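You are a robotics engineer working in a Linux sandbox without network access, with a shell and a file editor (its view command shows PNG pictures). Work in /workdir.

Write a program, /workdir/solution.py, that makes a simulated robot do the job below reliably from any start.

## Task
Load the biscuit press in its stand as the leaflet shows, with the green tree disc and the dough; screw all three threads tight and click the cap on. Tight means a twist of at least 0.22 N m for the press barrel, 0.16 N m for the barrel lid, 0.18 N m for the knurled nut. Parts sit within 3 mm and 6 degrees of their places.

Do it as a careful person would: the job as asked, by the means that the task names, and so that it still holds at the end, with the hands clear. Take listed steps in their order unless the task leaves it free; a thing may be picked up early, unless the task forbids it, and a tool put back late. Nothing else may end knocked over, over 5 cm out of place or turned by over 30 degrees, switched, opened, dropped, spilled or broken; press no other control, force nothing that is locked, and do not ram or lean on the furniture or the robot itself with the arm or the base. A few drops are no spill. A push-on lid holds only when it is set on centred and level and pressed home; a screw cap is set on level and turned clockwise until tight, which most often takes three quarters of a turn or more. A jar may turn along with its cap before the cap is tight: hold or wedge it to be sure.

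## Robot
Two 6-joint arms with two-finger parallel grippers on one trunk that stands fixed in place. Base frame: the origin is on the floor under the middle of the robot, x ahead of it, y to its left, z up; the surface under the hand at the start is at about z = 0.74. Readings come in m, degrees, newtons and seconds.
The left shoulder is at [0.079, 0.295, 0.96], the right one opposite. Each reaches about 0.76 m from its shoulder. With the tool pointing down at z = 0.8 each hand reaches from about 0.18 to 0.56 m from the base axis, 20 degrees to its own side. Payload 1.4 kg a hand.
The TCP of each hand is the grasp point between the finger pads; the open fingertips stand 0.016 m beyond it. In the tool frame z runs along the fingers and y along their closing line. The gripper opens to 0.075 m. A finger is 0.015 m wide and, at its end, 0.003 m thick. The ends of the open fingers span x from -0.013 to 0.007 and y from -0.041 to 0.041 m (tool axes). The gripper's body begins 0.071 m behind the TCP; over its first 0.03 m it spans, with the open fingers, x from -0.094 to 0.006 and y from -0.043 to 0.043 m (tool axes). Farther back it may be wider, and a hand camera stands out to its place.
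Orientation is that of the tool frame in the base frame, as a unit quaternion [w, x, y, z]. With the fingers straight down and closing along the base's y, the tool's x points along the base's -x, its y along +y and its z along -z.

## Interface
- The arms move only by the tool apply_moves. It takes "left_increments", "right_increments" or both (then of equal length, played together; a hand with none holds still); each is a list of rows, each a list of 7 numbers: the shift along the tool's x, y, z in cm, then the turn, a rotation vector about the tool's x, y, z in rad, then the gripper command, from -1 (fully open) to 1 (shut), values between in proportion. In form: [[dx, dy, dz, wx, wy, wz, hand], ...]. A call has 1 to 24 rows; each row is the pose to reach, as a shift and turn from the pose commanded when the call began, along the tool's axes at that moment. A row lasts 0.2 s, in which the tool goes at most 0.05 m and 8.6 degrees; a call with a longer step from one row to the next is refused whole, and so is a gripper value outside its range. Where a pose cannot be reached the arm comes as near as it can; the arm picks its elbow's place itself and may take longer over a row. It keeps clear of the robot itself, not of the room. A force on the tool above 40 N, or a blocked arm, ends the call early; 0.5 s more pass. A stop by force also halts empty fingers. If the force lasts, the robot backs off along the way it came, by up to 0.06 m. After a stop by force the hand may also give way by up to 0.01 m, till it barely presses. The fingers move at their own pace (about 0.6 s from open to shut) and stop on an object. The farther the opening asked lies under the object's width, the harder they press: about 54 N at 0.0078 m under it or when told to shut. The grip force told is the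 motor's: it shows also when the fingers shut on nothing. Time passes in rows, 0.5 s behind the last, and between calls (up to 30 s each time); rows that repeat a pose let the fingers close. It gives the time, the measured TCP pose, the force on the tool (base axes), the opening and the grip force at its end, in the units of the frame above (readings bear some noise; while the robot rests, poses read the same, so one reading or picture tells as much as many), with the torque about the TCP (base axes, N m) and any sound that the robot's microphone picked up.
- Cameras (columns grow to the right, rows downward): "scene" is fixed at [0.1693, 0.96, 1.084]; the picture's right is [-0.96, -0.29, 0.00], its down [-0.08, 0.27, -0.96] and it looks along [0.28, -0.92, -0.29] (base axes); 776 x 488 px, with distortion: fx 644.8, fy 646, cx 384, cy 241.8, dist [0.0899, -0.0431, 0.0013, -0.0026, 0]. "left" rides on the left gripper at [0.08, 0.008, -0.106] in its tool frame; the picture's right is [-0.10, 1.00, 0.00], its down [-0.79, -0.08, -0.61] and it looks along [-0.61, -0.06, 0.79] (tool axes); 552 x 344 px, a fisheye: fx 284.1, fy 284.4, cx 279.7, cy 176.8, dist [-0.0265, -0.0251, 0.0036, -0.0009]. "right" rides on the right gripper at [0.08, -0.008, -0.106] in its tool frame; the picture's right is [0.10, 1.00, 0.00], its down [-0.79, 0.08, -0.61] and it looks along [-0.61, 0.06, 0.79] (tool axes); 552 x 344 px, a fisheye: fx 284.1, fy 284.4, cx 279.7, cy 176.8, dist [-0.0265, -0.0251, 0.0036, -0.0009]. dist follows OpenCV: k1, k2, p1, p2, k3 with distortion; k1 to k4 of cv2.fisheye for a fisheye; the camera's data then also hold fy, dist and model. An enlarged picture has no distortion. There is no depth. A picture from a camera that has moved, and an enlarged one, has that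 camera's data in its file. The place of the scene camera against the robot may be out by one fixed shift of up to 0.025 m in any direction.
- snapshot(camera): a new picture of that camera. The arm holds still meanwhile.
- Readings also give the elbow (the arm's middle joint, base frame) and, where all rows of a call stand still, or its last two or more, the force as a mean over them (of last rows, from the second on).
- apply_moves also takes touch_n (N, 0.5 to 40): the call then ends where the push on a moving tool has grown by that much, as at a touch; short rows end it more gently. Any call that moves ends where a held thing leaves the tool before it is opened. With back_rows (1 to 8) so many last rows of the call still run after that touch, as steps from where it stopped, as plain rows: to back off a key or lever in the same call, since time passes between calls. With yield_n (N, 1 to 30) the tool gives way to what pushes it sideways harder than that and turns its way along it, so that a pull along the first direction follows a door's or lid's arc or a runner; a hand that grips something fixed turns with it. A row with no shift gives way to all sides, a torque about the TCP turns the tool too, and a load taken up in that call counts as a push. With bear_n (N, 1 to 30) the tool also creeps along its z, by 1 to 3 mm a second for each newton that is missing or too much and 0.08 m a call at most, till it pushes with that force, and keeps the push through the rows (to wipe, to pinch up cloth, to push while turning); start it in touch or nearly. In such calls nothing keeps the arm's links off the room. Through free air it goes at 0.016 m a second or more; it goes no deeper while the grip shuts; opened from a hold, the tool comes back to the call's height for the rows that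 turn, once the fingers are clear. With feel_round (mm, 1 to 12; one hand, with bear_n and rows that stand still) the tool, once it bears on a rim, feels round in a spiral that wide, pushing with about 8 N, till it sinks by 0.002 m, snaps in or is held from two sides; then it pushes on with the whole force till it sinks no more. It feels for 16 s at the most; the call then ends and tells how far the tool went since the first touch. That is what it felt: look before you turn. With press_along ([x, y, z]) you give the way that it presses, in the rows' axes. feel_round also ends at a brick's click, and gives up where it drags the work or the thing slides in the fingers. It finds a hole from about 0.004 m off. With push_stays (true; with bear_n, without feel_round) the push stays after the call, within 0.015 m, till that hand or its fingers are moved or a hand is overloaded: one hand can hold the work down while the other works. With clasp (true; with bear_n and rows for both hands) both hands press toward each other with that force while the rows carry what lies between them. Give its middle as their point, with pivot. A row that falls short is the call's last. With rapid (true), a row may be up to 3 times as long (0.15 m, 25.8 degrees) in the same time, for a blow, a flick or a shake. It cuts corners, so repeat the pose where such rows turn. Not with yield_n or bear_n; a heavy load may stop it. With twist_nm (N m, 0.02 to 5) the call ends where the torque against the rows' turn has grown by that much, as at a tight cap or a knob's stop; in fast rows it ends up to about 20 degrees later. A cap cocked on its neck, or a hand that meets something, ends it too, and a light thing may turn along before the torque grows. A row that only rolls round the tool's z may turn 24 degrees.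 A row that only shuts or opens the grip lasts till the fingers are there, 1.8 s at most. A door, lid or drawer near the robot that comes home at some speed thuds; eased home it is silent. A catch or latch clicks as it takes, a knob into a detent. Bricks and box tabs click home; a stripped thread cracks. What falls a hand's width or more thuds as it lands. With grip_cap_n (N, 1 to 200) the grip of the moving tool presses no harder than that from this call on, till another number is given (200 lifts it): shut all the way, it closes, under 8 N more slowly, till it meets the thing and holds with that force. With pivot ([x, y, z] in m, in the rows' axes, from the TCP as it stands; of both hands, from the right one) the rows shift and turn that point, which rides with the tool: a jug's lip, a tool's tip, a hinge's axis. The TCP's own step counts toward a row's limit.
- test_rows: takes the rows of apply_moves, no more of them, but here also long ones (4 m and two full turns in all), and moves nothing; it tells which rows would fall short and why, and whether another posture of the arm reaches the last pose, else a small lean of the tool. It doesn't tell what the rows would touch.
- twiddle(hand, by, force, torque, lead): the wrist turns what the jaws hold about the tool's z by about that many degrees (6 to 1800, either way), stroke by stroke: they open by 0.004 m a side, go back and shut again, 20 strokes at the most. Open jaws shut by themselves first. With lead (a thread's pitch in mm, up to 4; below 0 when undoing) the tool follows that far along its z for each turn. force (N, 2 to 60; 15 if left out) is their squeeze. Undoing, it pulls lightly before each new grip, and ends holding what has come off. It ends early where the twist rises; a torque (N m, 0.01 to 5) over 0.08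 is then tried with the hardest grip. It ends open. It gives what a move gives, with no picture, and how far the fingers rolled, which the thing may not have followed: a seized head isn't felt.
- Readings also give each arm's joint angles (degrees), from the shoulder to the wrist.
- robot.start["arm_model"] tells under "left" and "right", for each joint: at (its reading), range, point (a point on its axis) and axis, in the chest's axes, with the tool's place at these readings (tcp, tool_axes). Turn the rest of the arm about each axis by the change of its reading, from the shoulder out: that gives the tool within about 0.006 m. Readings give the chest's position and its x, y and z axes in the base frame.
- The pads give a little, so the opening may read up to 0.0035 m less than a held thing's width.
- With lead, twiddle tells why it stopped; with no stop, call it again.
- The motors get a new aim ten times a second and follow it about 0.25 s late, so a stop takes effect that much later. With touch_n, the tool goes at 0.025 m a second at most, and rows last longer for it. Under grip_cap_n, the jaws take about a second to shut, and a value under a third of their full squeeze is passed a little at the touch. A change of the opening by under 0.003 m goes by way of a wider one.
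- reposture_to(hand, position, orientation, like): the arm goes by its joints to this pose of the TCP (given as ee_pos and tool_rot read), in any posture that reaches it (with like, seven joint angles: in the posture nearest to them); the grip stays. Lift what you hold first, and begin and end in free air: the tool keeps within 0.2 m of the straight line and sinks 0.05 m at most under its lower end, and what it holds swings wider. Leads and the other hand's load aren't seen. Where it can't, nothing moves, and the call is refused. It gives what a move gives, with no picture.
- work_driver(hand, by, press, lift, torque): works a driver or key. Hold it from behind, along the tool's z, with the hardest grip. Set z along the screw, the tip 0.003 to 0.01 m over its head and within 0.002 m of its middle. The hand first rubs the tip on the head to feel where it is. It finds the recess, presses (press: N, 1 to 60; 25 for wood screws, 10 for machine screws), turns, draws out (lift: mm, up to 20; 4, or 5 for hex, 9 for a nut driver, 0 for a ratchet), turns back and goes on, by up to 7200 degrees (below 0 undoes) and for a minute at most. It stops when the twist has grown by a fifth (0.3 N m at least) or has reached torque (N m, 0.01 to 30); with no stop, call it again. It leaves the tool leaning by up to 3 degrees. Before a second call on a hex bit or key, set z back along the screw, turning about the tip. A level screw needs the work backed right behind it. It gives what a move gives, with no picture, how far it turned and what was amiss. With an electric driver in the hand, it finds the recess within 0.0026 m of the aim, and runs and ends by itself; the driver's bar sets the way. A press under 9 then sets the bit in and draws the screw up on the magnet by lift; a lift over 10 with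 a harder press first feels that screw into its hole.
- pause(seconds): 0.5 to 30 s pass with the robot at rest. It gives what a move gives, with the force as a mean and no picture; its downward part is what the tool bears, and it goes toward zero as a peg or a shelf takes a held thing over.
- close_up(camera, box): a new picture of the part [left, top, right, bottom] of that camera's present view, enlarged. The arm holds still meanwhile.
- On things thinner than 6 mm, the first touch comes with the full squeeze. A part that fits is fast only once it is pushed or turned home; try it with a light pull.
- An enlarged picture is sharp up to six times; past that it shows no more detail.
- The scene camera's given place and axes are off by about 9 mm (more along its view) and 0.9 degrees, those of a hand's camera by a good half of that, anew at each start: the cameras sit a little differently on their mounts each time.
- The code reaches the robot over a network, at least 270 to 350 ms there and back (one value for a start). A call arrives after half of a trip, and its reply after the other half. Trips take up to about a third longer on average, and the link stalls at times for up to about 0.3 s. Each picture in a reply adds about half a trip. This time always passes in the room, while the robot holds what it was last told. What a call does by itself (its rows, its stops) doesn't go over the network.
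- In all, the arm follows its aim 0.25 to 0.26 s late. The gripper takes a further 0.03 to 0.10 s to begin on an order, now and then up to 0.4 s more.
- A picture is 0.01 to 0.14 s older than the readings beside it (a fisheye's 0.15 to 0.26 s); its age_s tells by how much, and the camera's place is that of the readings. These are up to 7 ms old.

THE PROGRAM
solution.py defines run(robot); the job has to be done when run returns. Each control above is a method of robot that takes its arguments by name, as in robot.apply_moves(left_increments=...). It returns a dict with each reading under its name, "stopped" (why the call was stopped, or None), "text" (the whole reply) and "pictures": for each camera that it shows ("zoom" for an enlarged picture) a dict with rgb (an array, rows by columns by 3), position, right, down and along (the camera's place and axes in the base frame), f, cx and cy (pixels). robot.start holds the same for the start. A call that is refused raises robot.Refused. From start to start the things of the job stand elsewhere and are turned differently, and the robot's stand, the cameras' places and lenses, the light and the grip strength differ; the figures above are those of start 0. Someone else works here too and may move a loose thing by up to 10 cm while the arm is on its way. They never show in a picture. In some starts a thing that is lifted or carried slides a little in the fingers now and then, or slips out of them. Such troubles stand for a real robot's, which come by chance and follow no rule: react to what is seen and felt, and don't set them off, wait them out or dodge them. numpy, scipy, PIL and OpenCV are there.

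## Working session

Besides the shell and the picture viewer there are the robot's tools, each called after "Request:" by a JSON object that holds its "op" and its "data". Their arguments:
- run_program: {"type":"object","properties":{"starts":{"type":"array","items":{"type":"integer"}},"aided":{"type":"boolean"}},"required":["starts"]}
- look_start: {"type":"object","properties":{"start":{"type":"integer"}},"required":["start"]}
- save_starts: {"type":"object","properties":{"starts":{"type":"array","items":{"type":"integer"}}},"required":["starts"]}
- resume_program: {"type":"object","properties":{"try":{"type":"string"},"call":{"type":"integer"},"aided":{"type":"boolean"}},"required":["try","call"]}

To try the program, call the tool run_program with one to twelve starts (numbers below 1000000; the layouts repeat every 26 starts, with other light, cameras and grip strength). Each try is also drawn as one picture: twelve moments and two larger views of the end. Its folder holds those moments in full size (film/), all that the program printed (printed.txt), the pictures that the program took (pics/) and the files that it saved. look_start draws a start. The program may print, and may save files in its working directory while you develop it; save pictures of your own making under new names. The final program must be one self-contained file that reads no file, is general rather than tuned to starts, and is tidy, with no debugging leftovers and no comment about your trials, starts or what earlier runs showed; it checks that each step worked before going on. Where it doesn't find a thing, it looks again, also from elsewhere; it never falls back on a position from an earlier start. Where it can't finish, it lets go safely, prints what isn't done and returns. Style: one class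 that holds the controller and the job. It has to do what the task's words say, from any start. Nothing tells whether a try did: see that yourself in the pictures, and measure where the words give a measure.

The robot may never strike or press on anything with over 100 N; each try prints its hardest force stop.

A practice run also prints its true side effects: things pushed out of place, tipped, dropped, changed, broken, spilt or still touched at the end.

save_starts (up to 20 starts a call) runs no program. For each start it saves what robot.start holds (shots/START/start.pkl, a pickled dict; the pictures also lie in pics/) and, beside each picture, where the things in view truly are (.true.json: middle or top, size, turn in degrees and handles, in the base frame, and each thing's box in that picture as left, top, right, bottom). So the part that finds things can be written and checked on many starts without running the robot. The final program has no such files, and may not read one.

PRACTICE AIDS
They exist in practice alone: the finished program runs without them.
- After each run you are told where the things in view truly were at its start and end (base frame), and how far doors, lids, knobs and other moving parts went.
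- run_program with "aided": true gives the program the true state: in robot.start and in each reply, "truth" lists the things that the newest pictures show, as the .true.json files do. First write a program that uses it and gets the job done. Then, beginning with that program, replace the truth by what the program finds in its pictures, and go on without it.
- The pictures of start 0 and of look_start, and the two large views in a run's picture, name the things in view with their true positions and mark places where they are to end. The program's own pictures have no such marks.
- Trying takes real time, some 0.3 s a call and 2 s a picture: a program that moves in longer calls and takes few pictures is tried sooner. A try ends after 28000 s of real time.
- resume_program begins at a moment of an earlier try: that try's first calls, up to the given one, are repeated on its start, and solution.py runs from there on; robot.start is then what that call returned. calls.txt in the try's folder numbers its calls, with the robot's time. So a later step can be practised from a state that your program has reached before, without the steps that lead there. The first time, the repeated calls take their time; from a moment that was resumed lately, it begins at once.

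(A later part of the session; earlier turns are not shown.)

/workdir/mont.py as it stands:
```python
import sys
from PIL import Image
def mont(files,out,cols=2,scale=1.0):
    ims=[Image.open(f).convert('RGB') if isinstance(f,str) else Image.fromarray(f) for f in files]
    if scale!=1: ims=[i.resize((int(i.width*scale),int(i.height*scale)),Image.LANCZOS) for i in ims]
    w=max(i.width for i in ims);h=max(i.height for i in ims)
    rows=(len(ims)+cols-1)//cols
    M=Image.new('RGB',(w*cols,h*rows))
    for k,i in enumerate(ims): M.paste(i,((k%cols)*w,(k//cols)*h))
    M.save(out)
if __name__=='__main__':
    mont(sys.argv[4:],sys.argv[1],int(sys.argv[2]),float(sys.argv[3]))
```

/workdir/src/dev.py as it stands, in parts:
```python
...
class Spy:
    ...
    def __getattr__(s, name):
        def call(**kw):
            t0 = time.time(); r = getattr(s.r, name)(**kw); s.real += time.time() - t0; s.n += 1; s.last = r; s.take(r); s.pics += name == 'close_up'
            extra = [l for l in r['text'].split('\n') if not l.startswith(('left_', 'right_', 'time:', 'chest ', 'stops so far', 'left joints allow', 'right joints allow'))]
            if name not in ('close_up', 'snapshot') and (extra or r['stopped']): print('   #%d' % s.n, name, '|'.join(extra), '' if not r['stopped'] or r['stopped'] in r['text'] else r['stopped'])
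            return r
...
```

Request:
{"op": "run_program", "data": {"starts": [156,159,161,162,163,164,166,167,168], "aided": true}}

```text
start 156: the program ran to its end; ended at 1248 s after 633 calls; force stops 0; side effects: none; picture: runs/047_start156/film.png
truly, at the start (base frame, m): filling stand middle [0.421, 0.078, 0.752], turned 164.0 degrees; disc ring middle [0.31, 0.33, 0.749], turned -86.0 degrees; tree disc middle [0.523, 0.338, 0.76], turned -80.0 degrees; chilled dough roll middle [0.489, 0.523, 0.772], turned -20.0 degrees; press plunger middle [0.366, -0.205, 0.807], turned -42.0 degrees; finger bar middle [0.523, -0.134, 0.744], turned -121.0 degrees; press barrel middle [0.377, 0.243, 0.785], turned -148.0 degrees; barrel lid middle [0.592, 0.155, 0.757], turned -73.0 degrees; knurled nut middle [0.287, -0.14, 0.746], turned -178.0 degrees; push cap middle [0.37, -0.078, 0.753], turned -21.0 degrees; dough coaster middle [0.35, 0.475, 0.743], turned -90.0 degrees; star disc middle [0.51, 0.415, 0.76], turned -80.0 degrees; disc rest middle [0.523, 0.338, 0.749], turned -80.0 degrees
truly, at the end (base frame, m): filling stand middle [0.421, 0.079, 0.752], turned 163.0 degrees; disc ring middle [0.421, 0.079, 0.763], turned -139.0 degrees; tree disc middle [0.422, 0.078, 0.76], turned -92.0 degrees; chilled dough roll middle [0.42, 0.08, 0.795], turned -72.0 degrees; press plunger middle [0.421, 0.079, 0.895], turned -8.0 degrees; finger bar middle [0.421, 0.078, 0.863], turned -108.0 degrees; press barrel middle [0.421, 0.079, 0.808], turned 0.0 degrees; barrel lid middle [0.421, 0.079, 0.861], turned 88.0 degrees; knurled nut middle [0.421, 0.079, 0.873], turned 172.0 degrees; push cap middle [0.421, 0.079, 0.964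], turned 1.0 degrees; dough coaster middle [0.35, 0.475, 0.743], turned -90.0 degrees; star disc middle [0.51, 0.415, 0.76], turned -80.0 degrees; disc rest middle [0.523, 0.338, 0.749], turned -80.0 degrees; heart disc middle [0.536, 0.261, 0.76], turned -80.0 degrees
calls 633 pics 153 real 1291 in calls 1197

start 159: the program ran to its end; ended at 1332 s after 642 calls; force stops 0; side effects: none; picture: runs/047_start159/film.png
truly, at the start (base frame, m): filling stand middle [0.465, -0.032, 0.752], turned -90.0 degrees; disc ring middle [0.43, 0.133, 0.749], turned 175.0 degrees; tree disc middle [0.563, 0.214, 0.76], turned -89.0 degrees; chilled dough roll middle [0.459, 0.359, 0.778], turned 121.0 degrees; press plunger middle [0.619, -0.2, 0.807], turned 54.0 degrees; finger bar middle [0.384, -0.364, 0.744], turned 69.0 degrees; press barrel middle [0.636, 0.019, 0.785], turned 100.0 degrees; barrel lid middle [0.33, -0.235, 0.757], turned 68.0 degrees; knurled nut middle [0.493, -0.169, 0.746], turned -54.0 degrees; push cap middle [0.633, -0.297, 0.753], turned -157.0 degrees; dough coaster middle [0.451, 0.322, 0.743], turned -71.0 degrees; star disc middle [0.563, 0.292, 0.76], turned -89.0 degrees; disc rest middle [0.563, 0.214, 0.749], turned -89.0 degrees
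truly, at the end (base frame, m): filling stand middle [0.465, -0.031, 0.752], turned -91.0 degrees; disc ring middle [0.465, -0.031, 0.763], turned 147.0 degrees; tree disc middle [0.464, -0.032, 0.76], turned -103.0 degrees; chilled dough roll middle [0.465, -0.032, 0.795], turned 72.0 degrees; press plunger middle [0.466, -0.031, 0.895], turned 72.0 degrees; finger bar middle [0.465, -0.031, 0.863], turned -1.0 degrees; press barrel middle [0.465, -0.031, 0.808], turned -104.0 degrees; barrel lid middle [0.465, -0.031, 0.861], turned -95.0 degrees; knurled nut middle [0.465, -0.031, 0.873], turned -72.0 degrees; push cap middle [0.466, -0.031, 0.964], turned -129.0 degrees; dough coaster middle [0.451, 0.322, 0.743], turned -71.0 degrees; star disc middle [0.563, 0.292, 0.76], turned -89.0 degrees; disc rest middle [0.563, 0.214, 0.749], turned -89.0 degrees
calls 642 pics 183 real 1353 in calls 1215

start 161: the program ran to its end; ended at 1252 s after 637 calls; force stops 0; side effects: none; picture: runs/047_start161/film.png
truly, at the start (base frame, m): filling stand middle [0.354, 0.041, 0.752], turned -120.0 degrees; disc ring middle [0.644, 0.292, 0.749], turned -164.0 degrees; tree disc middle [0.52, 0.31, 0.76], turned -90.0 degrees; chilled dough roll middle [0.361, 0.265, 0.772], turned -111.0 degrees; press plunger middle [0.497, -0.121, 0.807], turned 85.0 degrees; finger bar middle [0.382, -0.369, 0.744], turned 28.0 degrees; press barrel middle [0.282, 0.277, 0.785], turned -37.0 degrees; barrel lid middle [0.592, 0.093, 0.757], turned 70.0 degrees; knurled nut middle [0.501, -0.384, 0.746], turned -11.0 degrees; push cap middle [0.564, -0.01, 0.753], turned -20.0 degrees; heart disc middle [0.52, 0.232, 0.76], turned -90.0 degrees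; disc rest middle [0.52, 0.31, 0.749], turned -90.0 degrees; dough coaster middle [0.35, 0.425, 0.743], turned -90.0 degrees; star disc middle [0.52, 0.388, 0.76], turned -90.0 degrees
truly, at the end (base frame, m): filling stand middle [0.354, 0.042, 0.752], turned -121.0 degrees; disc ring middle [0.354, 0.042, 0.763], turned 177.0 degrees; tree disc middle [0.354, 0.041, 0.76], turned -104.0 degrees; chilled dough roll middle [0.355, 0.042, 0.795], turned -124.0 degrees; press plunger middle [0.354, 0.042, 0.895], turned 113.0 degrees; finger bar middle [0.354, 0.042, 0.863], turned -31.0 degrees; press barrel middle [0.354, 0.042, 0.808], turned 106.0 degrees; barrel lid middle [0.354, 0.042, 0.861], turned -134.0 degrees; knurled nut middle [0.354, 0.042, 0.873], turned -6.0 degrees; push cap middle [0.354, 0.042, 0.964], turned -2.0 degrees; dough coaster middle [0.35, 0.425, 0.743], turned -90.0 degrees; star disc middle [0.52, 0.388, 0.76], turned -90.0 degrees; disc rest middle [0.52, 0.31, 0.749], turned -90.0 degrees; heart disc middle [0.52, 0.232, 0.76], turned -90.0 degrees
calls 637 pics 160 real 1275 in calls 1175

start 162: the program ran to its end; ended at 371 s after 208 calls; force stops 0; side effects: bp barrel is still touched; picture: runs/047_start162/film.png
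truly, at the start (base frame, m): filling stand middle [0.467, 0.117, 0.752], turned 27.0 degrees; disc ring middle [0.365, 0.339, 0.749], turned 58.0 degrees; tree disc middle [0.565, 0.392, 0.76], turned -77.0 degrees; chilled dough roll middle [0.459, 0.338, 0.772], turned -53.0 degrees; press plunger middle [0.604, 0.088, 0.807], turned 147.0 degrees; finger bar middle [0.518, -0.135, 0.744], turned 53.0 degrees; press barrel middle [0.624, 0.212, 0.785], turned -17.0 degrees; barrel lid middle [0.423, -0.317, 0.757], turned -47.0 degrees; knurled nut middle [0.322, 0.018, 0.746], turned 71.0 degrees; push cap middle [0.351, -0.126, 0.753], turned 50.0 degrees; dough coaster middle [0.4, 0.475, 0.743], turned -90.0 degrees; heart disc middle [0.583, 0.316, 0.76], turned -77.0 degrees; disc rest middle [0.565, 0.392, 0.749], turned -77.0 degrees; star disc middle [0.548, 0.468, 0.76], turned -77.0 degrees
truly, at the end (base frame, m): filling stand middle [0.468, 0.117, 0.752], turned 27.0 degrees; disc ring middle [0.421, 0.134, 0.783], turned 25.0 degrees; tree disc middle [0.421, 0.134, 0.78], turned -82.0 degrees; chilled dough roll middle [0.459, 0.338, 0.772], turned -53.0 degrees; press plunger middle [0.604, 0.088, 0.807], turned 147.0 degrees; finger bar middle [0.518, -0.135, 0.744], turned 53.0 degrees; press barrel middle [0.44, 0.127, 0.832], turned -37.0 degrees; barrel lid middle [0.423, -0.317, 0.757], turned -47.0 degrees; knurled nut middle [0.322, 0.018, 0.746], turned 71.0 degrees; push cap middle [0.351, -0.126, 0.753], turned 50.0 degrees; heart disc middle [0.583, 0.316, 0.76], turned -77.0 degrees; disc rest middle [0.565, 0.392, 0.749], turned -77.0 degrees; biscuit press leaflet middle [0.794, 0.207, 0.873], turned -98.0 degrees; dough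 coaster middle [0.4, 0.475, 0.743], turned -90.0 degrees; star disc middle [0.548, 0.468, 0.76], turned -77.0 degrees
calls 208 pics 89 real 472 in calls 413

start 163: the program ran to its end; ended at 1483 s after 739 calls; force stops 0; side effects: none; picture: runs/047_start163/film.png
truly, at the start (base frame, m): filling stand middle [0.507, -0.034, 0.752], turned -169.0 degrees; disc ring middle [0.339, 0.126, 0.749], turned -148.0 degrees; tree disc middle [0.561, 0.291, 0.76], turned -78.0 degrees; chilled dough roll middle [0.353, 0.26, 0.772], turned 164.0 degrees; press plunger middle [0.434, -0.419, 0.807], turned -153.0 degrees; finger bar middle [0.452, -0.184, 0.744], turned 5.0 degrees; press barrel middle [0.541, 0.109, 0.785], turned -98.0 degrees; barrel lid middle [0.574, -0.233, 0.757], turned -82.0 degrees; knurled nut middle [0.312, -0.179, 0.746], turned -142.0 degrees; push cap middle [0.321, -0.269, 0.753], turned -146.0 degrees; dough coaster middle [0.4, 0.375, 0.743], turned -90.0 degrees; heart disc middle [0.578, 0.215, 0.76], turned -78.0 degrees; disc rest middle [0.561, 0.291, 0.749], turned -78.0 degrees; star disc middle [0.545, 0.367, 0.76], turned -78.0 degrees
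truly, at the end (base frame, m): filling stand middle [0.508, -0.034, 0.752], turned -169.0 degrees; disc ring middle [0.508, -0.034, 0.763], turned 129.0 degrees; chilled dough roll middle [0.506, -0.034, 0.795], turned 123.0 degrees; press plunger middle [0.507, -0.034, 0.895], turned -105.0 degrees; finger bar middle [0.508, -0.034, 0.863], turned 100.0 degrees; press barrel middle [0.508, -0.034, 0.808], turned 49.0 degrees; barrel lid middle [0.508, -0.034, 0.861], turned 115.0 degrees; knurled nut middle [0.508, -0.034, 0.873], turned -158.0 degrees; push cap middle [0.507, -0.034, 0.964], turned -117.0 degrees; dough coaster middle [0.4, 0.375, 0.743], turned -90.0 degrees; star disc middle [0.545, 0.367, 0.76], turned -78.0 degrees; disc rest middle [0.561, 0.291, 0.749], turned -78.0 degrees; heart disc middle [0.578, 0.215, 0.76], turned -78.0 degrees
calls 739 pics 191 real 1541 in calls 1446

start 164: the program ran to its end; ended at 1263 s after 646 calls; force stops 0; side effects: none; picture: runs/047_start164/film.png
truly, at the start (base frame, m): filling stand middle [0.52, -0.003, 0.752], turned 11.0 degrees; disc ring middle [0.393, 0.226, 0.749], turned -107.0 degrees; tree disc middle [0.522, 0.257, 0.76], turned -105.0 degrees; chilled dough roll middle [0.307, 0.224, 0.772], turned -54.0 degrees; press plunger middle [0.374, -0.224, 0.807], turned 52.0 degrees; finger bar middle [0.345, 0.012, 0.744], turned -33.0 degrees; press barrel middle [0.686, 0.071, 0.785], turned -77.0 degrees; barrel lid middle [0.364, 0.121, 0.757], turned 106.0 degrees; knurled nut middle [0.551, -0.205, 0.746], turned -60.0 degrees; push cap middle [0.525, -0.141, 0.753], turned -127.0 degrees; heart disc middle [0.502, 0.182, 0.76], turned -105.0 degrees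; disc rest middle [0.522, 0.257, 0.749], turned -105.0 degrees; dough coaster middle [0.4, 0.375, 0.743], turned -90.0 degrees; star disc middle [0.543, 0.332, 0.76], turned -105.0 degrees
truly, at the end (base frame, m): filling stand middle [0.52, -0.003, 0.752], turned 11.0 degrees; disc ring middle [0.52, -0.003, 0.763], turned -172.0 degrees; chilled dough roll middle [0.519, -0.001, 0.795], turned -86.0 degrees; press plunger middle [0.52, -0.004, 0.895], turned 83.0 degrees; finger bar middle [0.52, -0.003, 0.863], turned -80.0 degrees; press barrel middle [0.52, -0.003, 0.808], turned 101.0 degrees; barrel lid middle [0.52, -0.003, 0.861], turned -99.0 degrees; knurled nut middle [0.52, -0.003, 0.873], turned -36.0 degrees; push cap middle [0.52, -0.004, 0.964], turned -116.0 degrees; dough coaster middle [0.4, 0.375, 0.743], turned -90.0 degrees; star disc middle [0.543, 0.332, 0.76], turned -105.0 degrees; disc rest middle [0.522, 0.257, 0.749], turned -105.0 degrees; heart disc middle [0.502, 0.182, 0.76], turned -105.0 degrees
calls 646 pics 149 real 1275 in calls 1201

start 166: the program ran to its end; ended at 1150 s after 594 calls; force stops 0; side effects: none; picture: runs/047_start166/film.png
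truly, at the start (base frame, m): filling stand middle [0.475, -0.027, 0.752], turned -27.0 degrees; disc ring middle [0.626, -0.045, 0.749], turned -40.0 degrees; tree disc middle [0.624, 0.221, 0.76], turned -86.0 degrees; chilled dough roll middle [0.311, 0.208, 0.772], turned -26.0 degrees; press plunger middle [0.631, 0.043, 0.807], turned -150.0 degrees; finger bar middle [0.526, -0.382, 0.744], turned 110.0 degrees; press barrel middle [0.475, 0.144, 0.785], turned -68.0 degrees; barrel lid middle [0.335, -0.197, 0.757], turned 65.0 degrees; knurled nut middle [0.436, -0.239, 0.746], turned 156.0 degrees; push cap middle [0.558, -0.226, 0.753], turned 166.0 degrees; dough coaster middle [0.4, 0.375, 0.743], turned -90.0 degrees; heart disc middle [0.629, 0.144, 0.76], turned -86.0 degrees; disc rest middle [0.624, 0.221, 0.749], turned -86.0 degrees; star disc middle [0.619, 0.299, 0.76], turned -86.0 degrees
truly, at the end (base frame, m): filling stand middle [0.475, -0.027, 0.752], turned -27.0 degrees; disc ring middle [0.475, -0.027, 0.763], turned -30.0 degrees; tree disc middle [0.475, -0.027, 0.76], turned -94.0 degrees; chilled dough roll middle [0.474, -0.027, 0.795], turned -61.0 degrees; press plunger middle [0.474, -0.027, 0.895], turned -165.0 degrees; finger bar middle [0.475, -0.027, 0.863], turned -117.0 degrees; press barrel middle [0.475, -0.027, 0.808], turned 83.0 degrees; barrel lid middle [0.475, -0.027, 0.861], turned -92.0 degrees; knurled nut middle [0.475, -0.027, 0.873], turned 173.0 degrees; push cap middle [0.474, -0.027, 0.964], turned -170.0 degrees; star disc middle [0.619, 0.299, 0.76], turned -86.0 degrees
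calls 594 pics 150 real 1231 in calls 1157

start 167: the program ran to its end; ended at 1555 s after 744 calls; force stops 0; side effects: none; picture: runs/047_start167/film.png
truly, at the start (base frame, m): filling stand middle [0.444, 0.018, 0.752], turned 90.0 degrees; disc ring middle [0.371, -0.129, 0.749], turned -175.0 degrees; tree disc middle [0.574, 0.254, 0.76], turned -101.0 degrees; chilled dough roll middle [0.426, 0.222, 0.772], turned -67.0 degrees; press plunger middle [0.558, -0.206, 0.807], turned -179.0 degrees; finger bar middle [0.405, -0.352, 0.744], turned 136.0 degrees; press barrel middle [0.334, 0.204, 0.785], turned 127.0 degrees; barrel lid middle [0.283, 0.073, 0.757], turned -37.0 degrees; knurled nut middle [0.293, -0.205, 0.746], turned 46.0 degrees; push cap middle [0.586, -0.03, 0.753], turned -93.0 degrees; dough coaster middle [0.35, 0.375, 0.743], turned -90.0 degrees; heart disc middle [0.559, 0.178, 0.76], turned -101.0 degrees; disc rest middle [0.574, 0.254, 0.749], turned -101.0 degrees; star disc middle [0.59, 0.331, 0.76], turned -101.0 degrees
truly, at the end (base frame, m): filling stand middle [0.444, 0.018, 0.752], turned 90.0 degrees; disc ring middle [0.444, 0.018, 0.763], turned -152.0 degrees; chilled dough roll middle [0.443, 0.016, 0.795], turned -98.0 degrees; press plunger middle [0.444, 0.018, 0.895], turned -155.0 degrees; finger bar middle [0.445, 0.017, 0.863], turned -179.0 degrees; press barrel middle [0.444, 0.018, 0.808], turned -74.0 degrees; barrel lid middle [0.444, 0.018, 0.861], turned 103.0 degrees; knurled nut middle [0.444, 0.018, 0.873], turned 80.0 degrees; push cap middle [0.444, 0.018, 0.964], turned -83.0 degrees; dough coaster middle [0.35, 0.375, 0.743], turned -90.0 degrees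; star disc middle [0.59, 0.331, 0.76], turned -101.0 degrees; disc rest middle [0.574, 0.254, 0.749], turned -101.0 degrees; heart disc middle [0.559, 0.178, 0.76], turned -101.0 degrees
calls 744 pics 200 real 1510 in calls 1377

start 168: the program ran to its end; ended at 608 s after 313 calls; force stops 0; side effects: none; picture: runs/047_start168/film.png
truly, at the start (base frame, m): filling stand middle [0.527, 0.046, 0.752], turned 35.0 degrees; disc ring middle [0.242, 0.108, 0.749], turned -139.0 degrees; tree disc middle [0.338, 0.245, 0.76], turned -38.0 degrees; chilled dough roll middle [0.36, -0.042, 0.772], turned 122.0 degrees; press plunger middle [0.519, -0.13, 0.807], turned 11.0 degrees; finger bar middle [0.754, -0.304, 0.744], turned 64.0 degrees; press barrel middle [0.5, 0.213, 0.785], turned -54.0 degrees; barrel lid middle [0.529, -0.243, 0.757], turned 101.0 degrees; knurled nut middle [0.685, -0.214, 0.746], turned 110.0 degrees; push cap middle [0.406, -0.152, 0.753], turned -76.0 degrees; star disc middle [0.277, 0.294, 0.76], turned -38.0 degrees; heart disc middle [0.4, 0.197, 0.76], turned -38.0 degrees; disc rest middle [0.338, 0.245, 0.749], turned -38.0 degrees; dough coaster middle [0.159, 0.194, 0.743], turned -45.0 degrees; biscuit press leaflet middle [0.644, 0.32, 0.873], turned -48.0 degrees
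truly, at the end (base frame, m): filling stand middle [0.528, 0.047, 0.752], turned 35.0 degrees; disc ring middle [0.527, 0.047, 0.763], turned 155.0 degrees; tree disc middle [0.527, 0.05, 0.765], turned -22.0 degrees; chilled dough roll middle [0.36, -0.042, 0.772], turned 122.0 degrees; press plunger middle [0.519, -0.13, 0.807], turned 11.0 degrees; finger bar middle [0.754, -0.304, 0.744], turned 64.0 degrees; press barrel middle [0.5, 0.213, 0.785], turned -54.0 degrees; barrel lid middle [0.529, -0.243, 0.757], turned 101.0 degrees; knurled nut middle [0.685, -0.214, 0.746], turned 110.0 degrees; push cap middle [0.406, -0.152, 0.753], turned -76.0 degrees; star disc middle [0.277, 0.294, 0.76], turned -38.0 degrees; disc rest middle [0.338, 0.245, 0.749], turned -38.0 degrees; heart disc middle [0.4, 0.197, 0.76], turned -38.0 degrees; dough coaster middle [0.159, 0.194, 0.743], turned -45.0 degrees; biscuit press leaflet middle [0.644, 0.32, 0.873], turned -48.0 degrees
calls 313 pics 120 real 552 in calls 474
```

```bash
cd /workdir && ./lz 047 | cut -c1-900
```

```text
##### 047_start156

ring@61: {#64 wide left dough} {#67 wide right dough} {#69 wide right dough} {#71 wide right dough} P l c3.9 p15 L[-0.4 0.1 0.9] => [0.1 -0.1 13.5]
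disc@113: P l c3.9 p35 L[0.3 -0.1 3. ] => [-0.1 -0.3 17.8]
barrel@143: P r c0.0 p50 L[0.1 -0.2 0.9] tw .07 .31 .47 .52 .10 => [-0.2 -0.2 22.8]
dough@231: P l c0.4 p45 L[-1.8 1. -1.5] => [0.5 -0.5 22.3]
plunger@261: P l c0.0 p55 miss#285r L[-0.3 0.3 0.4] => [0.9 -0.2 88.8]
lid@293: P l c0.6 p52 L[-0.3 -0.9 -0.2] L[-1. -0.6 0.9] tw .21 .21 .22 .24 .29 .25 .32 .27 .27 .48 .87 .03 => [-0. 0.3 103.3]
bar@409: P r c3.8 p48 L[0.4 0.6 0.7] L[0.4 -0.2 -0.2] => [-0.4 0.1 118.2]
nut@455: P l c2.5 p48 L[-0.1 0.1 0.9] L[0.2 0.9 0.5] tw .19 .34 .42 .45 .41 .51 -.02 => [0. -0. 127.2]
cap@586: P l c0.6 p45 L[-0. -1. -0.3] {#622 heard: snap} => [-0.2 0.1 211.2] {The press is loaded, its three threads are tight and the cap has clicked on.}
##### 047_start159
 {#1 pause head pan, tilt: [-2.1, 57.4]} {#4 head pan, tilt: [-2.1, 57.4]} {#5 head pan, tilt: [-2.1, 57.4]} {#6 head pan, tilt: [-2.1, 57.4]} {#8 head pan, tilt: [-2.1, 57.4]} {#10 head pan, tilt: [-2.1, 57.4]} {#11 wide left stand ring disc barrel dough plunger lid bar nut cap} {#13 head pan, tilt: [-2.1, 57.4]} {#15 head pan, tilt: [-2.1, 57.4]} {#17 head pan, tilt: [-2.1, 57.4]} {#19 head pan, tilt: [-2.1, 57.4]} {#21 head pan, tilt: [-2.1, 57.4]} {#22 wide left ring disc barrel dough plunger lid bar nut cap} {#36 head pan, tilt: [-2.1, 57.4]} {#37 wide left dough} {#41 head pan, tilt: [-2.1, 57.4]} {#46 head pan, tilt: [-2.1, 57.4]} {#47 head pan, tilt: [-2.1, 57.4]} {#48 head pan, tilt: [-2.1, 57.4]} {#50 head pan, tilt: [-2.1, 57.4]} {#52 head pan, tilt: [-2.1, 57.4]} {#54 head pan, tilt: [-2.1, 57.4]} {#56 head pan, tilt: [-2.1, 57.4]} {#58 head pan, tilt: [-2.1, 57.4]} {#60 head
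ring@76: {#77 head pan, tilt: [-2.1, 57.4]} {#78 head pan, tilt: [-2.1, 57.4]} P r c2.8 p35 {#82 head pan, tilt: [-2.1, 57.4]} {#83 head pan, tilt: [-2.1, 57.4]} {#84 head pan, tilt: [-2.1, 57.4]} {#86 head pan, tilt: [-2.1, 57.4]} {#87 head pan, tilt: [-2.1, 57.4]} {#89 head pan, tilt: [-2.1, 57.4]} {#90 head pan, tilt: [-2.1, 57.4] s2.0} {#91 head pan, tilt: [-2.1, 57.4] s2.2} {#92 head pan, tilt: [-2.1, 57.4] s1.8} {#93 head pan, tilt: [-2.1, 57.4]} {#94 head pan, tilt: [-2.1, 57.4]} {#95 head pan, tilt: [-2.1, 57.4]} {#96 head pan, tilt: [-2.1, 57.4]} {#99 head pan, tilt: [-2.1, 57.4] s3.4} {#100 head pan, tilt: [-2.1, 57.4] s1.0} {#103 head pan, tilt: [-2.1, 57.4]} L[0.7 -0.3 2.9] {#104 head pan, tilt: [-2.1, 57.4]} {#105 head pan, tilt: [-2.1, 57.4]} {#106 head pan, tilt: [-2.1, 57.4]} => [0.3 -0.3 13.9]
disc@108: {#109 head pan, tilt: [-2.1, 57.4]} {#110 head pan, tilt: [-2.1, 57.4]} P l c4.1 p35 {#113 head pan, tilt: [-2.1, 57.4]} {#115 head pan, tilt: [-2.1, 57.4]} {#116 head pan, tilt: [-2.1, 57.4]} {#118 head pan, tilt: [-2.1, 57.4]} {#119 head pan, tilt: [-2.1, 57.4] s4.1} {#120 head pan, tilt: [-2.1, 57.4] s1.5} {#121 head pan, tilt: [-2.1, 57.4] s1.4} {#123 head pan, tilt: [-2.1, 57.4] s1.8} {#125 head pan, tilt: [-2.1, 57.4]} {#126 head pan, tilt: [-2.1, 57.4]} {#127 head pan, tilt: [-2.1, 57.4]} {#128 head pan, tilt: [-2.1, 57.4]} {#131 head pan, tilt: [-2.1, 57.4] s1.1} {#132 head pan, tilt: [-2.1, 57.4] s1.3} {#135 head pan, tilt: [-2.1, 57.4]} L[0. -1.3 3.2] {#138 head pan, tilt: [-2.1, 57.4]} {#139 head pan, tilt: [-2.1, 57.4]} {#140 head pan, tilt: [-2.1, 57.4]} => [-0.4 -0.5 18.1]
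barrel@142: {#143 head pan, tilt: [-2.1, 57.4]} {#144 head pan, tilt: [-2.1, 57.4]} P l c0.0 p50 {#147 head pan, tilt: [-2.1, 57.4]} miss#148l {Trying again: the barrel is not where it was.} {#149 head pan, tilt: [-2.1, 57.4]} {#150 head pan, tilt: [-2.1, 57.4]} {#151 wide left barrel} miss#152l {#154 head pan, tilt: [-2.1, 57.4]} {#155 wide left barrel} {#162 head pan, tilt: [-2.1, 57.4]} {#163 head pan, tilt: [-2.1, 57.4]} {#164 head pan, tilt: [-2.1, 57.4]} {#165 wide right barrel cap} {#171 head pan, tilt: [-2.1, 57.4]} {#172 head pan, tilt: [-2.1, 57.4]} {#173 head pan, tilt: [-2.1, 57.4]} {#174 wide left barrel cap} miss#175l {#177 head pan, tilt: [-2.1, 57.4]} {#178 wide left barrel cap} miss#180l {#182 head pan, tilt: [-2.1, 57.4]} {#183 head pan, tilt: [-2.1, 57.4]} {#184 head pan, tilt: [-2.1, 57.4]} {#185 wide right barrel} miss#188r {#189 head pan, tilt: [-2.1, 57.4]} {#190 w
dough@270: {#271 head pan, tilt: [-2.1, 57.4]} {#272 head pan, tilt: [-2.1, 57.4]} P l c0.5 p45 {#275 head pan, tilt: [-2.1, 57.4]} {#277 head pan, tilt: [-2.1, 57.4]} {#278 head pan, tilt: [-2.1, 57.4]} {#280 head pan, tilt: [-2.1, 57.4]} {#281 head pan, tilt: [-2.1, 57.4] s1.4} {#282 head pan, tilt: [-2.1, 57.4]} {#283 head pan, tilt: [-2.1, 57.4]} {#284 head pan, tilt: [-2.1, 57.4]} {#285 head pan, tilt: [-2.1, 57.4]} {#287 head pan, tilt: [-2.1, 57.4] s3.3} {#288 head pan, tilt: [-2.1, 57.4] s4.1} {#289 head pan, tilt: [-2.1, 57.4] s1.6} {#291 head pan, tilt: [-2.1, 57.4]} {#294 head pan, tilt: [-2.1, 57.4] s1.5} {#296 head pan, tilt: [-2.1, 57.4]} {#297 head pan, tilt: [-2.1, 57.4]} {#298 head pan, tilt: [-2.1, 57.4]} {#299 head pan, tilt: [-2.1, 57.4]} L[0.1 0.2 1.4] {#300 head pan, tilt: [-2.1, 57.4]} {#301 head pan, tilt: [-2.1, 57.4]} {#302 head pan, tilt: [-2.1, 57.4]} => [-0.5
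plunger@304: {#305 head pan, tilt: [-2.1, 57.4]} {#306 head pan, tilt: [-2.1, 57.4]} P r c0.0 p55 {#309 head pan, tilt: [-2.1, 57.4]} {#311 head pan, tilt: [-2.1, 57.4]} {#312 head pan, tilt: [-2.1, 57.4]} {#314 head pan, tilt: [-2.1, 57.4]} {#315 head pan, tilt: [-2.1, 57.4] s2.6} {#316 head pan, tilt: [-2.1, 57.4]} {#317 head pan, tilt: [-2.1, 57.4]} {#318 head pan, tilt: [-2.1, 57.4]} {#319 head pan, tilt: [-2.1, 57.4]} {#322 head pan, tilt: [-2.1, 57.4] s1.3} {#323 head pan, tilt: [-2.1, 57.4] s2.6} {#324 head pan, tilt: [-2.1, 57.4] s1.9} {#325 head pan, tilt: [-2.1, 57.4] s1.2} {#328 head pan, tilt: [-2.1, 57.4]} {#329 head pan, tilt: [-2.1, 57.4]} {#330 head pan, tilt: [-2.1, 57.4]} L[-0.3 0.1 0.2] {#331 head pan, tilt: [-2.1, 57.4]} {#332 head pan, tilt: [-2.1, 57.4]} {#333 head pan, tilt: [-2.1, 57.4]} => [-0.5 -0.2 89.1]
lid@335: {#336 head pan, tilt: [-2.1, 57.4]} {#337 head pan, tilt: [-2.1, 57.4]} P l c0.6 p52 {#340 head pan, tilt: [-2.1, 57.4]} {#341 head pan, tilt: [-2.1, 57.4]} {#342 head pan, tilt: [-2.1, 57.4]} {#344 head pan, tilt: [-2.1, 57.4]} {#345 head pan, tilt: [-2.1, 57.4]} {#347 head pan, tilt: [-2.1, 57.4]} {#348 head pan, tilt: [-2.1, 57.4] s2.3} {#349 head pan, tilt: [-2.1, 57.4] s2.6} {#350 head pan, tilt: [-2.1, 57.4]} {#351 head pan, tilt: [-2.1, 57.4]} {#352 head pan, tilt: [-2.1, 57.4]} {#353 head pan, tilt: [-2.1, 57.4]} {#356 head pan, tilt: [-2.1, 57.4] s2.3} {#359 head pan, tilt: [-2.1, 57.4]} {#360 head pan, tilt: [-2.1, 57.4]} {#361 head pan, tilt: [-2.1, 57.4]} {#362 head pan, tilt: [-2.1, 57.4]} {#363 head pan, tilt: [-2.1, 57.4]} {#364 head pan, tilt: [-2.1, 57.4]} {#365 head pan, tilt: [-2.1, 57.4]} {#366 head pan, tilt: [-2.1, 57.4]} {#367 head pan, tilt: [-2.1, 57.4]}
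bar@448: {#449 head pan, tilt: [-2.1, 57.4]} {#450 head pan, tilt: [-2.1, 57.4]} P r c4.9 p48 {#453 head pan, tilt: [-2.1, 57.4]} {#455 head pan, tilt: [-2.1, 57.4]} {#456 head pan, tilt: [-2.1, 57.4]} {#458 head pan, tilt: [-2.1, 57.4]} {#459 head pan, tilt: [-2.1, 57.4] s2.2} {#460 head pan, tilt: [-2.1, 57.4] s1.4} {#461 head pan, tilt: [-2.1, 57.4]} {#462 head pan, tilt: [-2.1, 57.4]} {#463 head pan, tilt: [-2.1, 57.4]} {#464 head pan, tilt: [-2.1, 57.4]} {#467 head pan, tilt: [-2.1, 57.4] s2.1} {#470 head pan, tilt: [-2.1, 57.4]} {#471 head pan, tilt: [-2.1, 57.4]} {#472 head pan, tilt: [-2.1, 57.4]} {#473 head pan, tilt: [-2.1, 57.4]} {#474 head pan, tilt: [-2.1, 57.4]} {#475 head pan, tilt: [-2.1, 57.4]} {#476 head pan, tilt: [-2.1, 57.4]} L[0. -0. 1.4] {#479 head pan, tilt: [-2.1, 57.4] s0.6} {#482 head pan, tilt: [-2.1, 57.4]} {#483 head pan, tilt: [-2.1, 57.4]} L[-0.3 -1.1 1.4]
nut@488: {#489 head pan, tilt: [-2.1, 57.4]} {#490 head pan, tilt: [-2.1, 57.4]} P r c2.2 p48 {#493 head pan, tilt: [-2.1, 57.4]} {#495 head pan, tilt: [-2.1, 57.4]} {#496 head pan, tilt: [-2.1, 57.4]} {#498 head pan, tilt: [-2.1, 57.4]} {#499 head pan, tilt: [-2.1, 57.4] s2.4} {#500 head pan, tilt: [-2.1, 57.4] s2.1} {#501 head pan, tilt: [-2.1, 57.4]} {#502 head pan, tilt: [-2.1, 57.4]} {#503 head pan, tilt: [-2.1, 57.4]} {#504 head pan, tilt: [-2.1, 57.4]} {#507 head pan, tilt: [-2.1, 57.4] s2.2} {#508 head pan, tilt: [-2.1, 57.4] s1.2} {#511 head pan, tilt: [-2.1, 57.4]} {#512 head pan, tilt: [-2.1, 57.4]} {#513 head pan, tilt: [-2.1, 57.4]} {#514 head pan, tilt: [-2.1, 57.4]} {#515 head pan, tilt: [-2.1, 57.4]} {#516 head pan, tilt: [-2.1, 57.4]} {#517 head pan, tilt: [-2.1, 57.4]} L[0.6 -1.5 -0.6] {#520 head pan, tilt: [-2.1, 57.4] s1.7} {#523 head pan, tilt: [-2.1, 57.4]} {#524 he
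cap@588: {#589 head pan, tilt: [-2.1, 57.4]} {#590 head pan, tilt: [-2.1, 57.4]} P r c0.6 p45 {#593 head pan, tilt: [-2.1, 57.4]} {#595 head pan, tilt: [-2.1, 57.4]} {#596 head pan, tilt: [-2.1, 57.4]} {#598 head pan, tilt: [-2.1, 57.4]} {#599 head pan, tilt: [-2.1, 57.4] s7.4} {#600 head pan, tilt: [-2.1, 57.4] s0.5} {#601 head pan, tilt: [-2.1, 57.4]} {#602 head pan, tilt: [-2.1, 57.4]} {#603 head pan, tilt: [-2.1, 57.4]} {#604 head pan, tilt: [-2.1, 57.4]} {#607 head pan, tilt: [-2.1, 57.4] s2.6} {#608 head pan, tilt: [-2.1, 57.4] s4.1} {#609 head pan, tilt: [-2.1, 57.4] s3.8} {#610 head pan, tilt: [-2.1, 57.4] s2.0} {#613 head pan, tilt: [-2.1, 57.4] s0.8} {#614 head pan, tilt: [-2.1, 57.4] s3.0} {#615 head pan, tilt: [-2.1, 57.4] s1.1} {#618 head pan, tilt: [-2.1, 57.4]} {#619 head pan, tilt: [-2.1, 57.4]} L[0.3 0.2 1.4] {#620 head pan, tilt: [-2.1, 57.4]} {#621 head pan, tilt: [-2.
##### 047_start161

ring@60: P l c2.7 p35 miss#69l miss#71l {Trying again: the ring is not where it was.} {#74 wide left ring} D l c11.6 p40 {#91 wide left ring} P l c5.0 p43 L[-0.3 0.1 2.1] => [0.3 0.4 14. ]
disc@124: P l c3.9 p35 L[0.6 -1. 2.5] => [-0.6 -0.4 18.1]
barrel@162: miss#165l {#166 wide left barrel} P r c0.0 p50 miss#182l miss#186l miss#191l L[0.1 0.1 0. ] miss#222l miss#233l miss#239l tw .25 .27 .54 .04 => [-0.6 0.2 22.5]
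dough@251: P r c0.4 p45 L[0.9 -1.2 1.6] => [-0.8 0.1 22.8]
plunger@284: P r c0.0 p55 L[1. -0.1 -0.6] => [0.1 -0.6 89. ]
lid@316: P l c0.6 p52 L[0.9 0.1 -0.5] L[-0.2 0.2 -0.2] tw .17 .17 .20 .23 .33 .39 .24 .27 .37 .44 .51 .60 .02 => [0.1 0. 103.5]
bar@432: P r c5.1 p48 L[-0.8 -0.6 0.6] L[-0.5 -0.9 0. ] => [-0.1 0.1 118.1]
nut@481: P r c2.6 p48 L[-0.1 0.1 2.2] miss#513l L[0.1 -0. 0.5] tw .21 .26 .33 .41 .41 .61 .02 => [0. -0. 127.3]
cap@591: P r c0.6 p45 L[-0.2 0.6 1.7] {#626 heard: snap} => [0. 0.1 211.5] {The press is loaded, its three threads are tight and the cap has clicked on.}
##### 047_start162

ring@60: P l c2.6 p35 L[0.7 -0.7 3.9] => [0.1 -0.3 13.7]
disc@87: P l c3.9 p35 L[0.4 -1.2 1.4] => [0.8 -0.1 18. ]
barrel@119: P l c0.0 p50 miss#136r miss#140r miss#146r miss#152r miss#158r miss#163l miss#164r miss#168r FAIL[21.7 -9.8 11.2] grip[-3.9, 0.2, -7.9, -0.1, 3.9, -0.2] miss#172l miss#173r miss#176l miss#177r miss#180l miss#181r miss#184l miss#185r miss#188l miss#189r miss#192l {#194 left hand out of reach, approached as far as the arm can: row 6 (row 6: joint 4 at its end (1 is at the s} {#195 left hand out of reach, approached as far as the arm can: row 2 (row 2: joint 4 at its end (1 is at the s} {#196 left hand out of reach, approached as far as the arm can: row 2 (row 2: joint 4 at its end (1 is at the s} {#197 left hand out of reach, approached as far as the arm can: row 2 (row 2: joint 4 at its end (1 is at the s} miss#198l miss#199r miss#202l miss#203r {Trying again: the barrel was not seen over its place.} {Stopped: the left hand found no free way. Not done: barrel, dough, plunger, 
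##### 047_start163

ring@60: P r c2.7 p35 L[-0.5 -0.1 0.3] => [-0.2 -0. 13.7]
disc@91: P l c3.8 p35 L[0.1 -1.4 1.3] => [-0.1 -0.3 18.1]
barrel@128: P l c0.0 p50 miss#145r miss#149r miss#155r miss#161r miss#167r FAIL[0.2 -0.2 6.6] grip[0.5, 0.1, -4.7, -0.3, -2.2, 0.2] miss#172r miss#176r miss#182r miss#188r miss#194r miss#200r FAIL[1.1 -1.2 3.9] grip[5.7, 0.0, -2.0, -0.3, -6.4, 0.1] miss#205r miss#209r miss#215r miss#221r miss#225r FAIL[0. -0.5 3. ] grip[5.3, 0.0, -1.8, -0.3, -5.0, 0.2] miss#230r miss#234r miss#240r miss#246r miss#252r miss#258r L[-0.8 1.1 0.4] grip[6.3, 0.1, -0.8, -0.3, -1.3, 0.0] tw .19 .44 .37 .53 .02 => [-0.4 0.1 22.8]
dough@329: P r c0.4 p45 miss#337r {Trying again: the dough is not where it was.} {#341 wide left dough} P r c0.4 p45 L[-0.9 0.2 1.5] => [-1. 0.3 22.9]
plunger@378: P r c0.0 p55 L[0.2 0.9 -0.2] => [-0.1 0.6 88.8]
lid@409: P r c0.6 p52 L[-1.9 0.2 0.3] L[-0.3 0.3 1.2] tw .22 .31 .25 .29 .27 .33 .37 .63 .02 => [-0. 0.1 103.5]
bar@527: P r c4.7 p48 L[0.3 -1.1 -0.3] L[0.9 -0.6 0.7] => [0. 0.1 118.2]
nut@569: P l c2.2 p48 L[0.5 0. 2.1] L[0.1 1.3 0.4] miss#677r tw .20 .31 .33 .35 .33 .41 .48 .53 .09 => [0. 0.2 127.3]
cap@691: P l c0.6 p45 L[-0.4 -0. 1. ] {#728 heard: snap} => [-0.2 0.5 211.5] {The press is loaded, its three threads are tight and the cap has clicked on.}
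##### 047_start164

ring@60: P l c3.0 p35 L[-0.8 0.1 -1.9] => [-0.4 0. 14. ]
disc@86: P l c3.9 p35 L[-0.7 -0.1 2.7] => [-0.9 0. 17.9]
barrel@116: P l c0.4 p58 miss#125l L[-0.7 -0.6 0.4] tw .04 .28 .50 -.02 => [-0.2 0.4 22.7]
dough@226: P r c0.4 p45 L[-0.9 -1. 1.2] => [-0.8 1.1 22.7]
plunger@261: P l c0.0 p55 L[-0.4 0.4 -0.4] => [-0.2 0.6 89. ]
lid@295: P r c0.6 p52 L[0.3 0.1 0.6] L[0.2 -0.3 1.3] tw .19 .22 .30 .24 .27 .23 .21 .26 .42 .52 .08 => [-0.2 0. 103.6]
bar@413: P l c4.4 p51 L[-1.2 0.7 -2.2] L[-0.6 0.9 0.1] => [-0.4 0.5 118.3]
nut@453: P r c2.7 p48 L[0.1 -0.1 1.1] L[-0.1 -0.1 0.7] tw .23 .20 .27 .43 .38 .43 .47 .53 .07 => [-0.1 0.1 127.5]
cap@596: P r c0.6 p45 L[0.7 -1.1 1.1] {#635 heard: snap} => [-0.3 0. 210.4] {The press is loaded, its three threads are tight and the cap has clicked on.}
##### 047_start166

ring@64: P r c3.4 p35 L[0.3 -0.4 1. ] => [-0.2 0.3 14.1]
disc@91: P l c3.8 p35 L[-0.6 0.3 2.7] => [-0. 0.3 18.2]
barrel@128: P r c0.0 p50 L[-0.1 -0.2 0.2] tw .15 .27 .45 .63 .06 => [0.1 -0.2 23. ]
dough@213: P r c0.5 p45 L[-0.9 -0. -0.8] => [-0. 0.7 22.9]
plunger@248: P l c0.0 p55 L[-0.8 -0.1 -0.6] => [0.2 0.3 88.4]
lid@276: P l c0.6 p52 L[-0. 0.8 0.2] L[-0.1 -0.1 -0.1] tw .17 .27 .27 .36 .37 .29 .37 .28 .69 -.03 => [0.1 0.3 103.4]
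bar@392: P r c5.1 p48 L[-0.3 0.6 -0.5] L[-0.8 0.2 -1.3] => [0.3 0.3 118.2]
nut@435: P r c2.2 p48 L[0.3 -0.2 1.7] L[-0.8 -0.6 0. ] miss#492l tw .10 .23 .35 .39 .40 .48 .53 -.01 => [0.2 -0. 127.2]
cap@537: P r c0.6 p45 miss#544r {Trying again: the cap is not where it was.} {#547 wide right cap} P r c0.6 p45 L[-0.4 -0.3 0. ] {#583 heard: snap} => [0.2 0. 210.8] {The press is loaded, its three threads are tight and the cap has clicked on.}
##### 047_start167

ring@69: P l c2.6 p35 miss#80l miss#82l {Trying again: the ring is not where it was.} {#86 wide right ring} P l c2.6 p35 L[-0.2 0. 1.1] => [-0. -0.1 13.8]
disc@120: P l c3.9 p35 L[0.6 -0.2 2.9] => [0. 0.2 18.4]
barrel@158: P r c0.0 p50 miss#182l L[-0.4 0.6 0.6] tw .17 .35 .48 .01 => [0.1 0.2 23.1]
dough@246: {#254 wide right bar} {#257 wide right bar} {#260 wide left bar} {#263 wide right bar} {#265 wide right bar} {#271 wide left bar} {#275 wide right bar} {#284 wide right bar} {#294 wide right bar} {#299 wide left bar} {#305 wide right bar} {#310 wide left bar} {#314 wide left bar} {#319 wide left bar} {#321 wide left bar} {#328 wide right bar} {#333 wide left bar} {#336 wide left bar} {#342 wide right bar} {#349 wide left bar} {#353 wide right bar} P l c0.5 p45 L[-0.4 0.4 0.9] => [-0.4 0.5 22.7]
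plunger@382: P r c0.0 p55 L[-0.5 -0.5 0.4] => [-0. 0.3 88.8]
lid@411: P r c0.7 p52 L[-0.7 1.8 -0. ] L[-0. 0. -0.2] tw .16 .26 .21 .25 .23 .24 .29 .34 .26 .54 .06 => [-0. 0.3 103.6]
bar@525: P r c4.0 p48 FAIL[-1.6 -2.4 -3.9] L[0.7 0.7 1.3] FAIL[0.6 0.9 15. ] L[-0.4 0.4 1.2] => [0.8 0.1 118.2]
nut@596: P l c2.3 p48 L[1.3 0.7 2. ] L[-0.8 0.2 0.2] tw .21 .30 .30 .39 .41 .54 .05 => [0.1 0.1 127.5]
cap@698: P r c0.6 p45 L[0.1 1.8 0.3] {#733 heard: snap} => [0.2 0.2 211.2] {The press is loaded, its three threads are tight and the cap has clicked on.}
##### 047_start168

ring@69: P r c2.9 p35 L[-0.3 0.1 0.3] => [-0.3 0.5 13.7]
disc@97: P l c3.9 p35 {#117 stopped in row 10 (left hand): the held thing left the tool} {Trying again: the disc slipped out of the fingers.} miss#124r => [-0.6 -1.4 26.8] {DOES NOT SIT} P l c4.9 p35 miss#144l {Trying again: the fingers missed the disc.} miss#151r => [0. -1.1 26.9] {DOES NOT SIT} P l c4.6 p35 miss#171l {Trying again: the fingers missed the disc.} miss#178r => [-0.2 -1.2 26.8] {DOES NOT SIT} P l c4.7 p35 {Trying again: the fingers missed the disc.} miss#205r => [0. -0.9 26.5] {DOES NOT SIT} P l c4.7 p35 {Trying again: the fingers missed the disc.} miss#242r => [-0.1 -1.4 26.8] {DOES NOT SIT} P l c4.8 p35 {Trying again: the fingers missed the disc.} miss#276r => [0.4 -0.8 26.9] {DOES NOT SIT} P l c4.8 p35 {Trying again: the fingers missed the disc.} miss#303r => [-0.1 -0.4 26.8] {DOES NOT SIT} {Stopped: the disc could not be put in its place. Not done: disc, barrel, dough,
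```

```bash
cd /workdir && sed -i "s/'stops so far', /'stops so far', 'head pan', /" src/dev.py && sed -i "s/^    for l in L:/    for l in L:\n        l=re.sub(r'#\\\\d+ \\\\w+ head pan, tilt: \\\\[.*?\\\\]( s\\\\S+)?','',l)/" lz && cat shw.py && sed -n '/checkpoint barrel /,$p' runs/047_start162/log.txt | cut -c1-220 | head -70
```

```text
"""shw.py RUN scale cols n1 n2 ... : shots with their fits -> v/a.png"""
import sys,pickle,cv2,numpy as np
from mont import mont
def draw(run,n,marks=True):
    im=cv2.imread(f'runs/{run}/d/{n:04d}.png')[...,::-1].copy();z=pickle.load(open(f'runs/{run}/d/{n:04d}.pkl','rb'))
    for k,f in z['fits'].items() if marks else ():
        for u,w in zip(f['pixels'],f['w']): cv2.circle(im,tuple(np.round(u*8).astype(int)),5,((0,255,0) if f['ok'] else (255,255,0)) if w>.3 else(255,0,255),-1,cv2.LINE_AA,3)
    cv2.putText(im,f'{n} {z["hand"]}',(5,20),0,.6,(255,255,0),2);return im
if __name__=='__main__':
    mont([draw(sys.argv[1],abs(int(n)),int(n)>0) for n in sys.argv[4:]],'v/a.png',int(sys.argv[3]),float(sys.argv[2]))
== checkpoint barrel call 119 time 219.2 real 227
   #122l barrel 0.53/3/2.1
   #123 wide left
PICK barrel left cost 0.0 pitch 50 at [623.89 215.37 739.99] tilt 0 
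   #125l barrel 0.36/1/1.0
   #128l barrel 0.42/1/1.3 s2.1
   width 0.0441 51.3
== checkpoint barrel_held call 132 time 245.6 real 246
   #135l stand 0.84/0/0.3 ring 0.52/2/0.4 barrel 0.44/4/6.5
   #136r stand 0.80/0/0.2 ring 0.55/0/0.2 MISS-barrel 0.25/1/0.8
   #138r stand 0.79/1/1.0
   #139l stand 0.83/0/0.1 ring 0.49/2/0.3 barrel 0.43/0/0.7
   #140r stand 0.79/2/0.5 ring 0.53/0/0.4 MISS-barrel 0.21/1/1.1 s3.3 s2.8 s2.8 s2.6
   #145l stand 0.82/1/0.6 ring 0.37/1/0.9 barrel 0.46/0/0.9
   #146r stand 0.76/1/0.4 MISS-ring 0.25/2/2.5 MISS-barrel 0.18/1/1.0 s3.5 s3.1 s2.9 s3.0
   #151l stand 0.80/2/0.5 ring 0.36/0/0.7 barrel 0.44/0/0.6
   #152r stand 0.77/2/0.6 MISS-ring 0.24/2/2.9 MISS-barrel 0.19/1/0.8 s3.2 s3.2 s2.9 s2.8
   #157l stand 0.78/2/0.7 ring 0.39/0/0.5 barrel 0.44/0/0.6
   #158r stand 0.76/5/0.7 MISS-ring 0.24/1/2.8 MISS-barrel 0.17/0/0.4 s3.2 s3.5 s4.1 s5.7
   #163l stand 0.75/1/0.6 MISS-ring 0.18/0/0.2 MISS-barrel 0.21/0/0.3
   #164r stand 0.75/4/0.6 MISS-ring 0.20/0/0.2 MISS-barrel 0.20/0/1.1
   #166r stand 0.72/0/1.3
   #167l stand 0.69/2/1.0 MISS-ring 0.22/0/0.2 barrel 0.37/2/5.0
   #168r stand 0.75/0/0.1 MISS-ring 0.20/0/0.3 MISS-barrel 0.24/1/1.3
   #170 turn 0 dz 0.6 twist -0.04 w 44.2 top 18.0 pad [ 24.5 -11.4  84.4] [-4.3, 1.8, 7.9]
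LOWER barrel ring False [ 2.3 -1.3  9.7] true [20. -9.] [21.7 -9.8 11.2] lean 1.3 grip [-3.9  0.2 -7.9 -0.1  3.9 -0.2] [-4.3, 1.8, 7.9]
   #172l stand 0.55/1/1.4 MISS-ring 0.09/0/0.1 MISS-barrel 0.16/0/0.9
   #173r MISS-stand 0.32/1/0.3 MISS-ring 0.14/0/0.4 MISS-barrel 0.17/0/0.7
   #175r stand 0.72/2/1.4
   #176l stand 0.59/0/0.1 MISS-ring 0.10/0/0.3 MISS-barrel 0.18/3/4.6
   #177r stand 0.75/2/0.5 MISS-ring 0.14/0/0.1 MISS-barrel 0.18/4/8.4
   #179r stand 0.72/0/1.2
   #180l stand 0.59/1/0.8 MISS-ring 0.11/0/0.3 MISS-barrel 0.20/3/8.3
   #181r stand 0.78/1/0.3 MISS-ring 0.14/0/0.2 MISS-barrel 0.22/8/17.1
   #183r stand 0.69/0/1.0
   #184l stand 0.46/0/0.5 MISS-ring 0.11/0/0.1 MISS-barrel 0.19/2/7.2
   #185r stand 0.78/1/0.6 MISS-ring 0.14/0/0.5 MISS-barrel 0.21/5/14.4
   #187r stand 0.78/0/1.6
   #188l stand 0.59/1/1.1 MISS-ring 0.11/0/0.3 MISS-barrel 0.22/5/15.5
   #189r stand 0.76/1/0.3 MISS-ring 0.14/0/0.1 MISS-barrel 0.21/6/21.3
   #191r stand 0.75/1/1.1
   #192l stand 0.58/1/0.9 MISS-ring 0.09/0/0.4 MISS-barrel 0.23/3/13.7
   #193r stand 0.77/2/0.4 MISS-ring 0.13/0/0.2 barrel 0.36/12/24.2
   #194 apply_moves left hand out of reach, approached as far as the arm can: row 6 (row 6: joint 4 at its end (1 is at the shoulder); short by 0.003 m and 1.0 degrees)  s11.9
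   #195 apply_moves left hand out of reach, approached as far as the arm can: row 2 (row 2: joint 4 at its end (1 is at the shoulder); short by 0.008 m and 1.0 degrees)  s8.5
   #196 apply_moves left hand out of reach, approached as far as the arm can: row 2 (row 2: joint 4 at its end (1 is at the shoulder); short by 0.008 m and 1.0 degrees)  s5.0
   #197 apply_moves left hand out of reach, approached as far as the arm can: row 2 (row 2: joint 4 at its end (1 is at the shoulder); short by 0.005 m and 1.0 degrees)  s3.9
   #198l stand 0.61/3/2.1 MISS-ring 0.17/0/0.4 MISS-barrel 0.17/0/0.2
   #199r stand 0.70/3/0.6 MISS-ring 0.13/0/0.4 MISS-barrel 0.18/1/1.4
   #201r stand 0.71/0/1.6
   #202l stand 0.65/0/0.2 MISS-ring 0.12/0/0.3 MISS-barrel 0.24/3/3.7
   #203r stand 0.75/1/0.3 MISS-ring 0.15/0/0.1 MISS-barrel 0.18/3/6.5
   #205r stand 0.75/0/1.7
Trying again: the barrel was not seen over its place.
Stopped: the left hand found no free way. Not done: barrel, dough, plunger, lid, bar, nut, cap.
The hands could not be cleared: the left hand found no free way.
```

```bash
cd /workdir && python3 shw.py 047_start162 0.75 3 135 136 139 140 163 164
```

```text
(no output)
```

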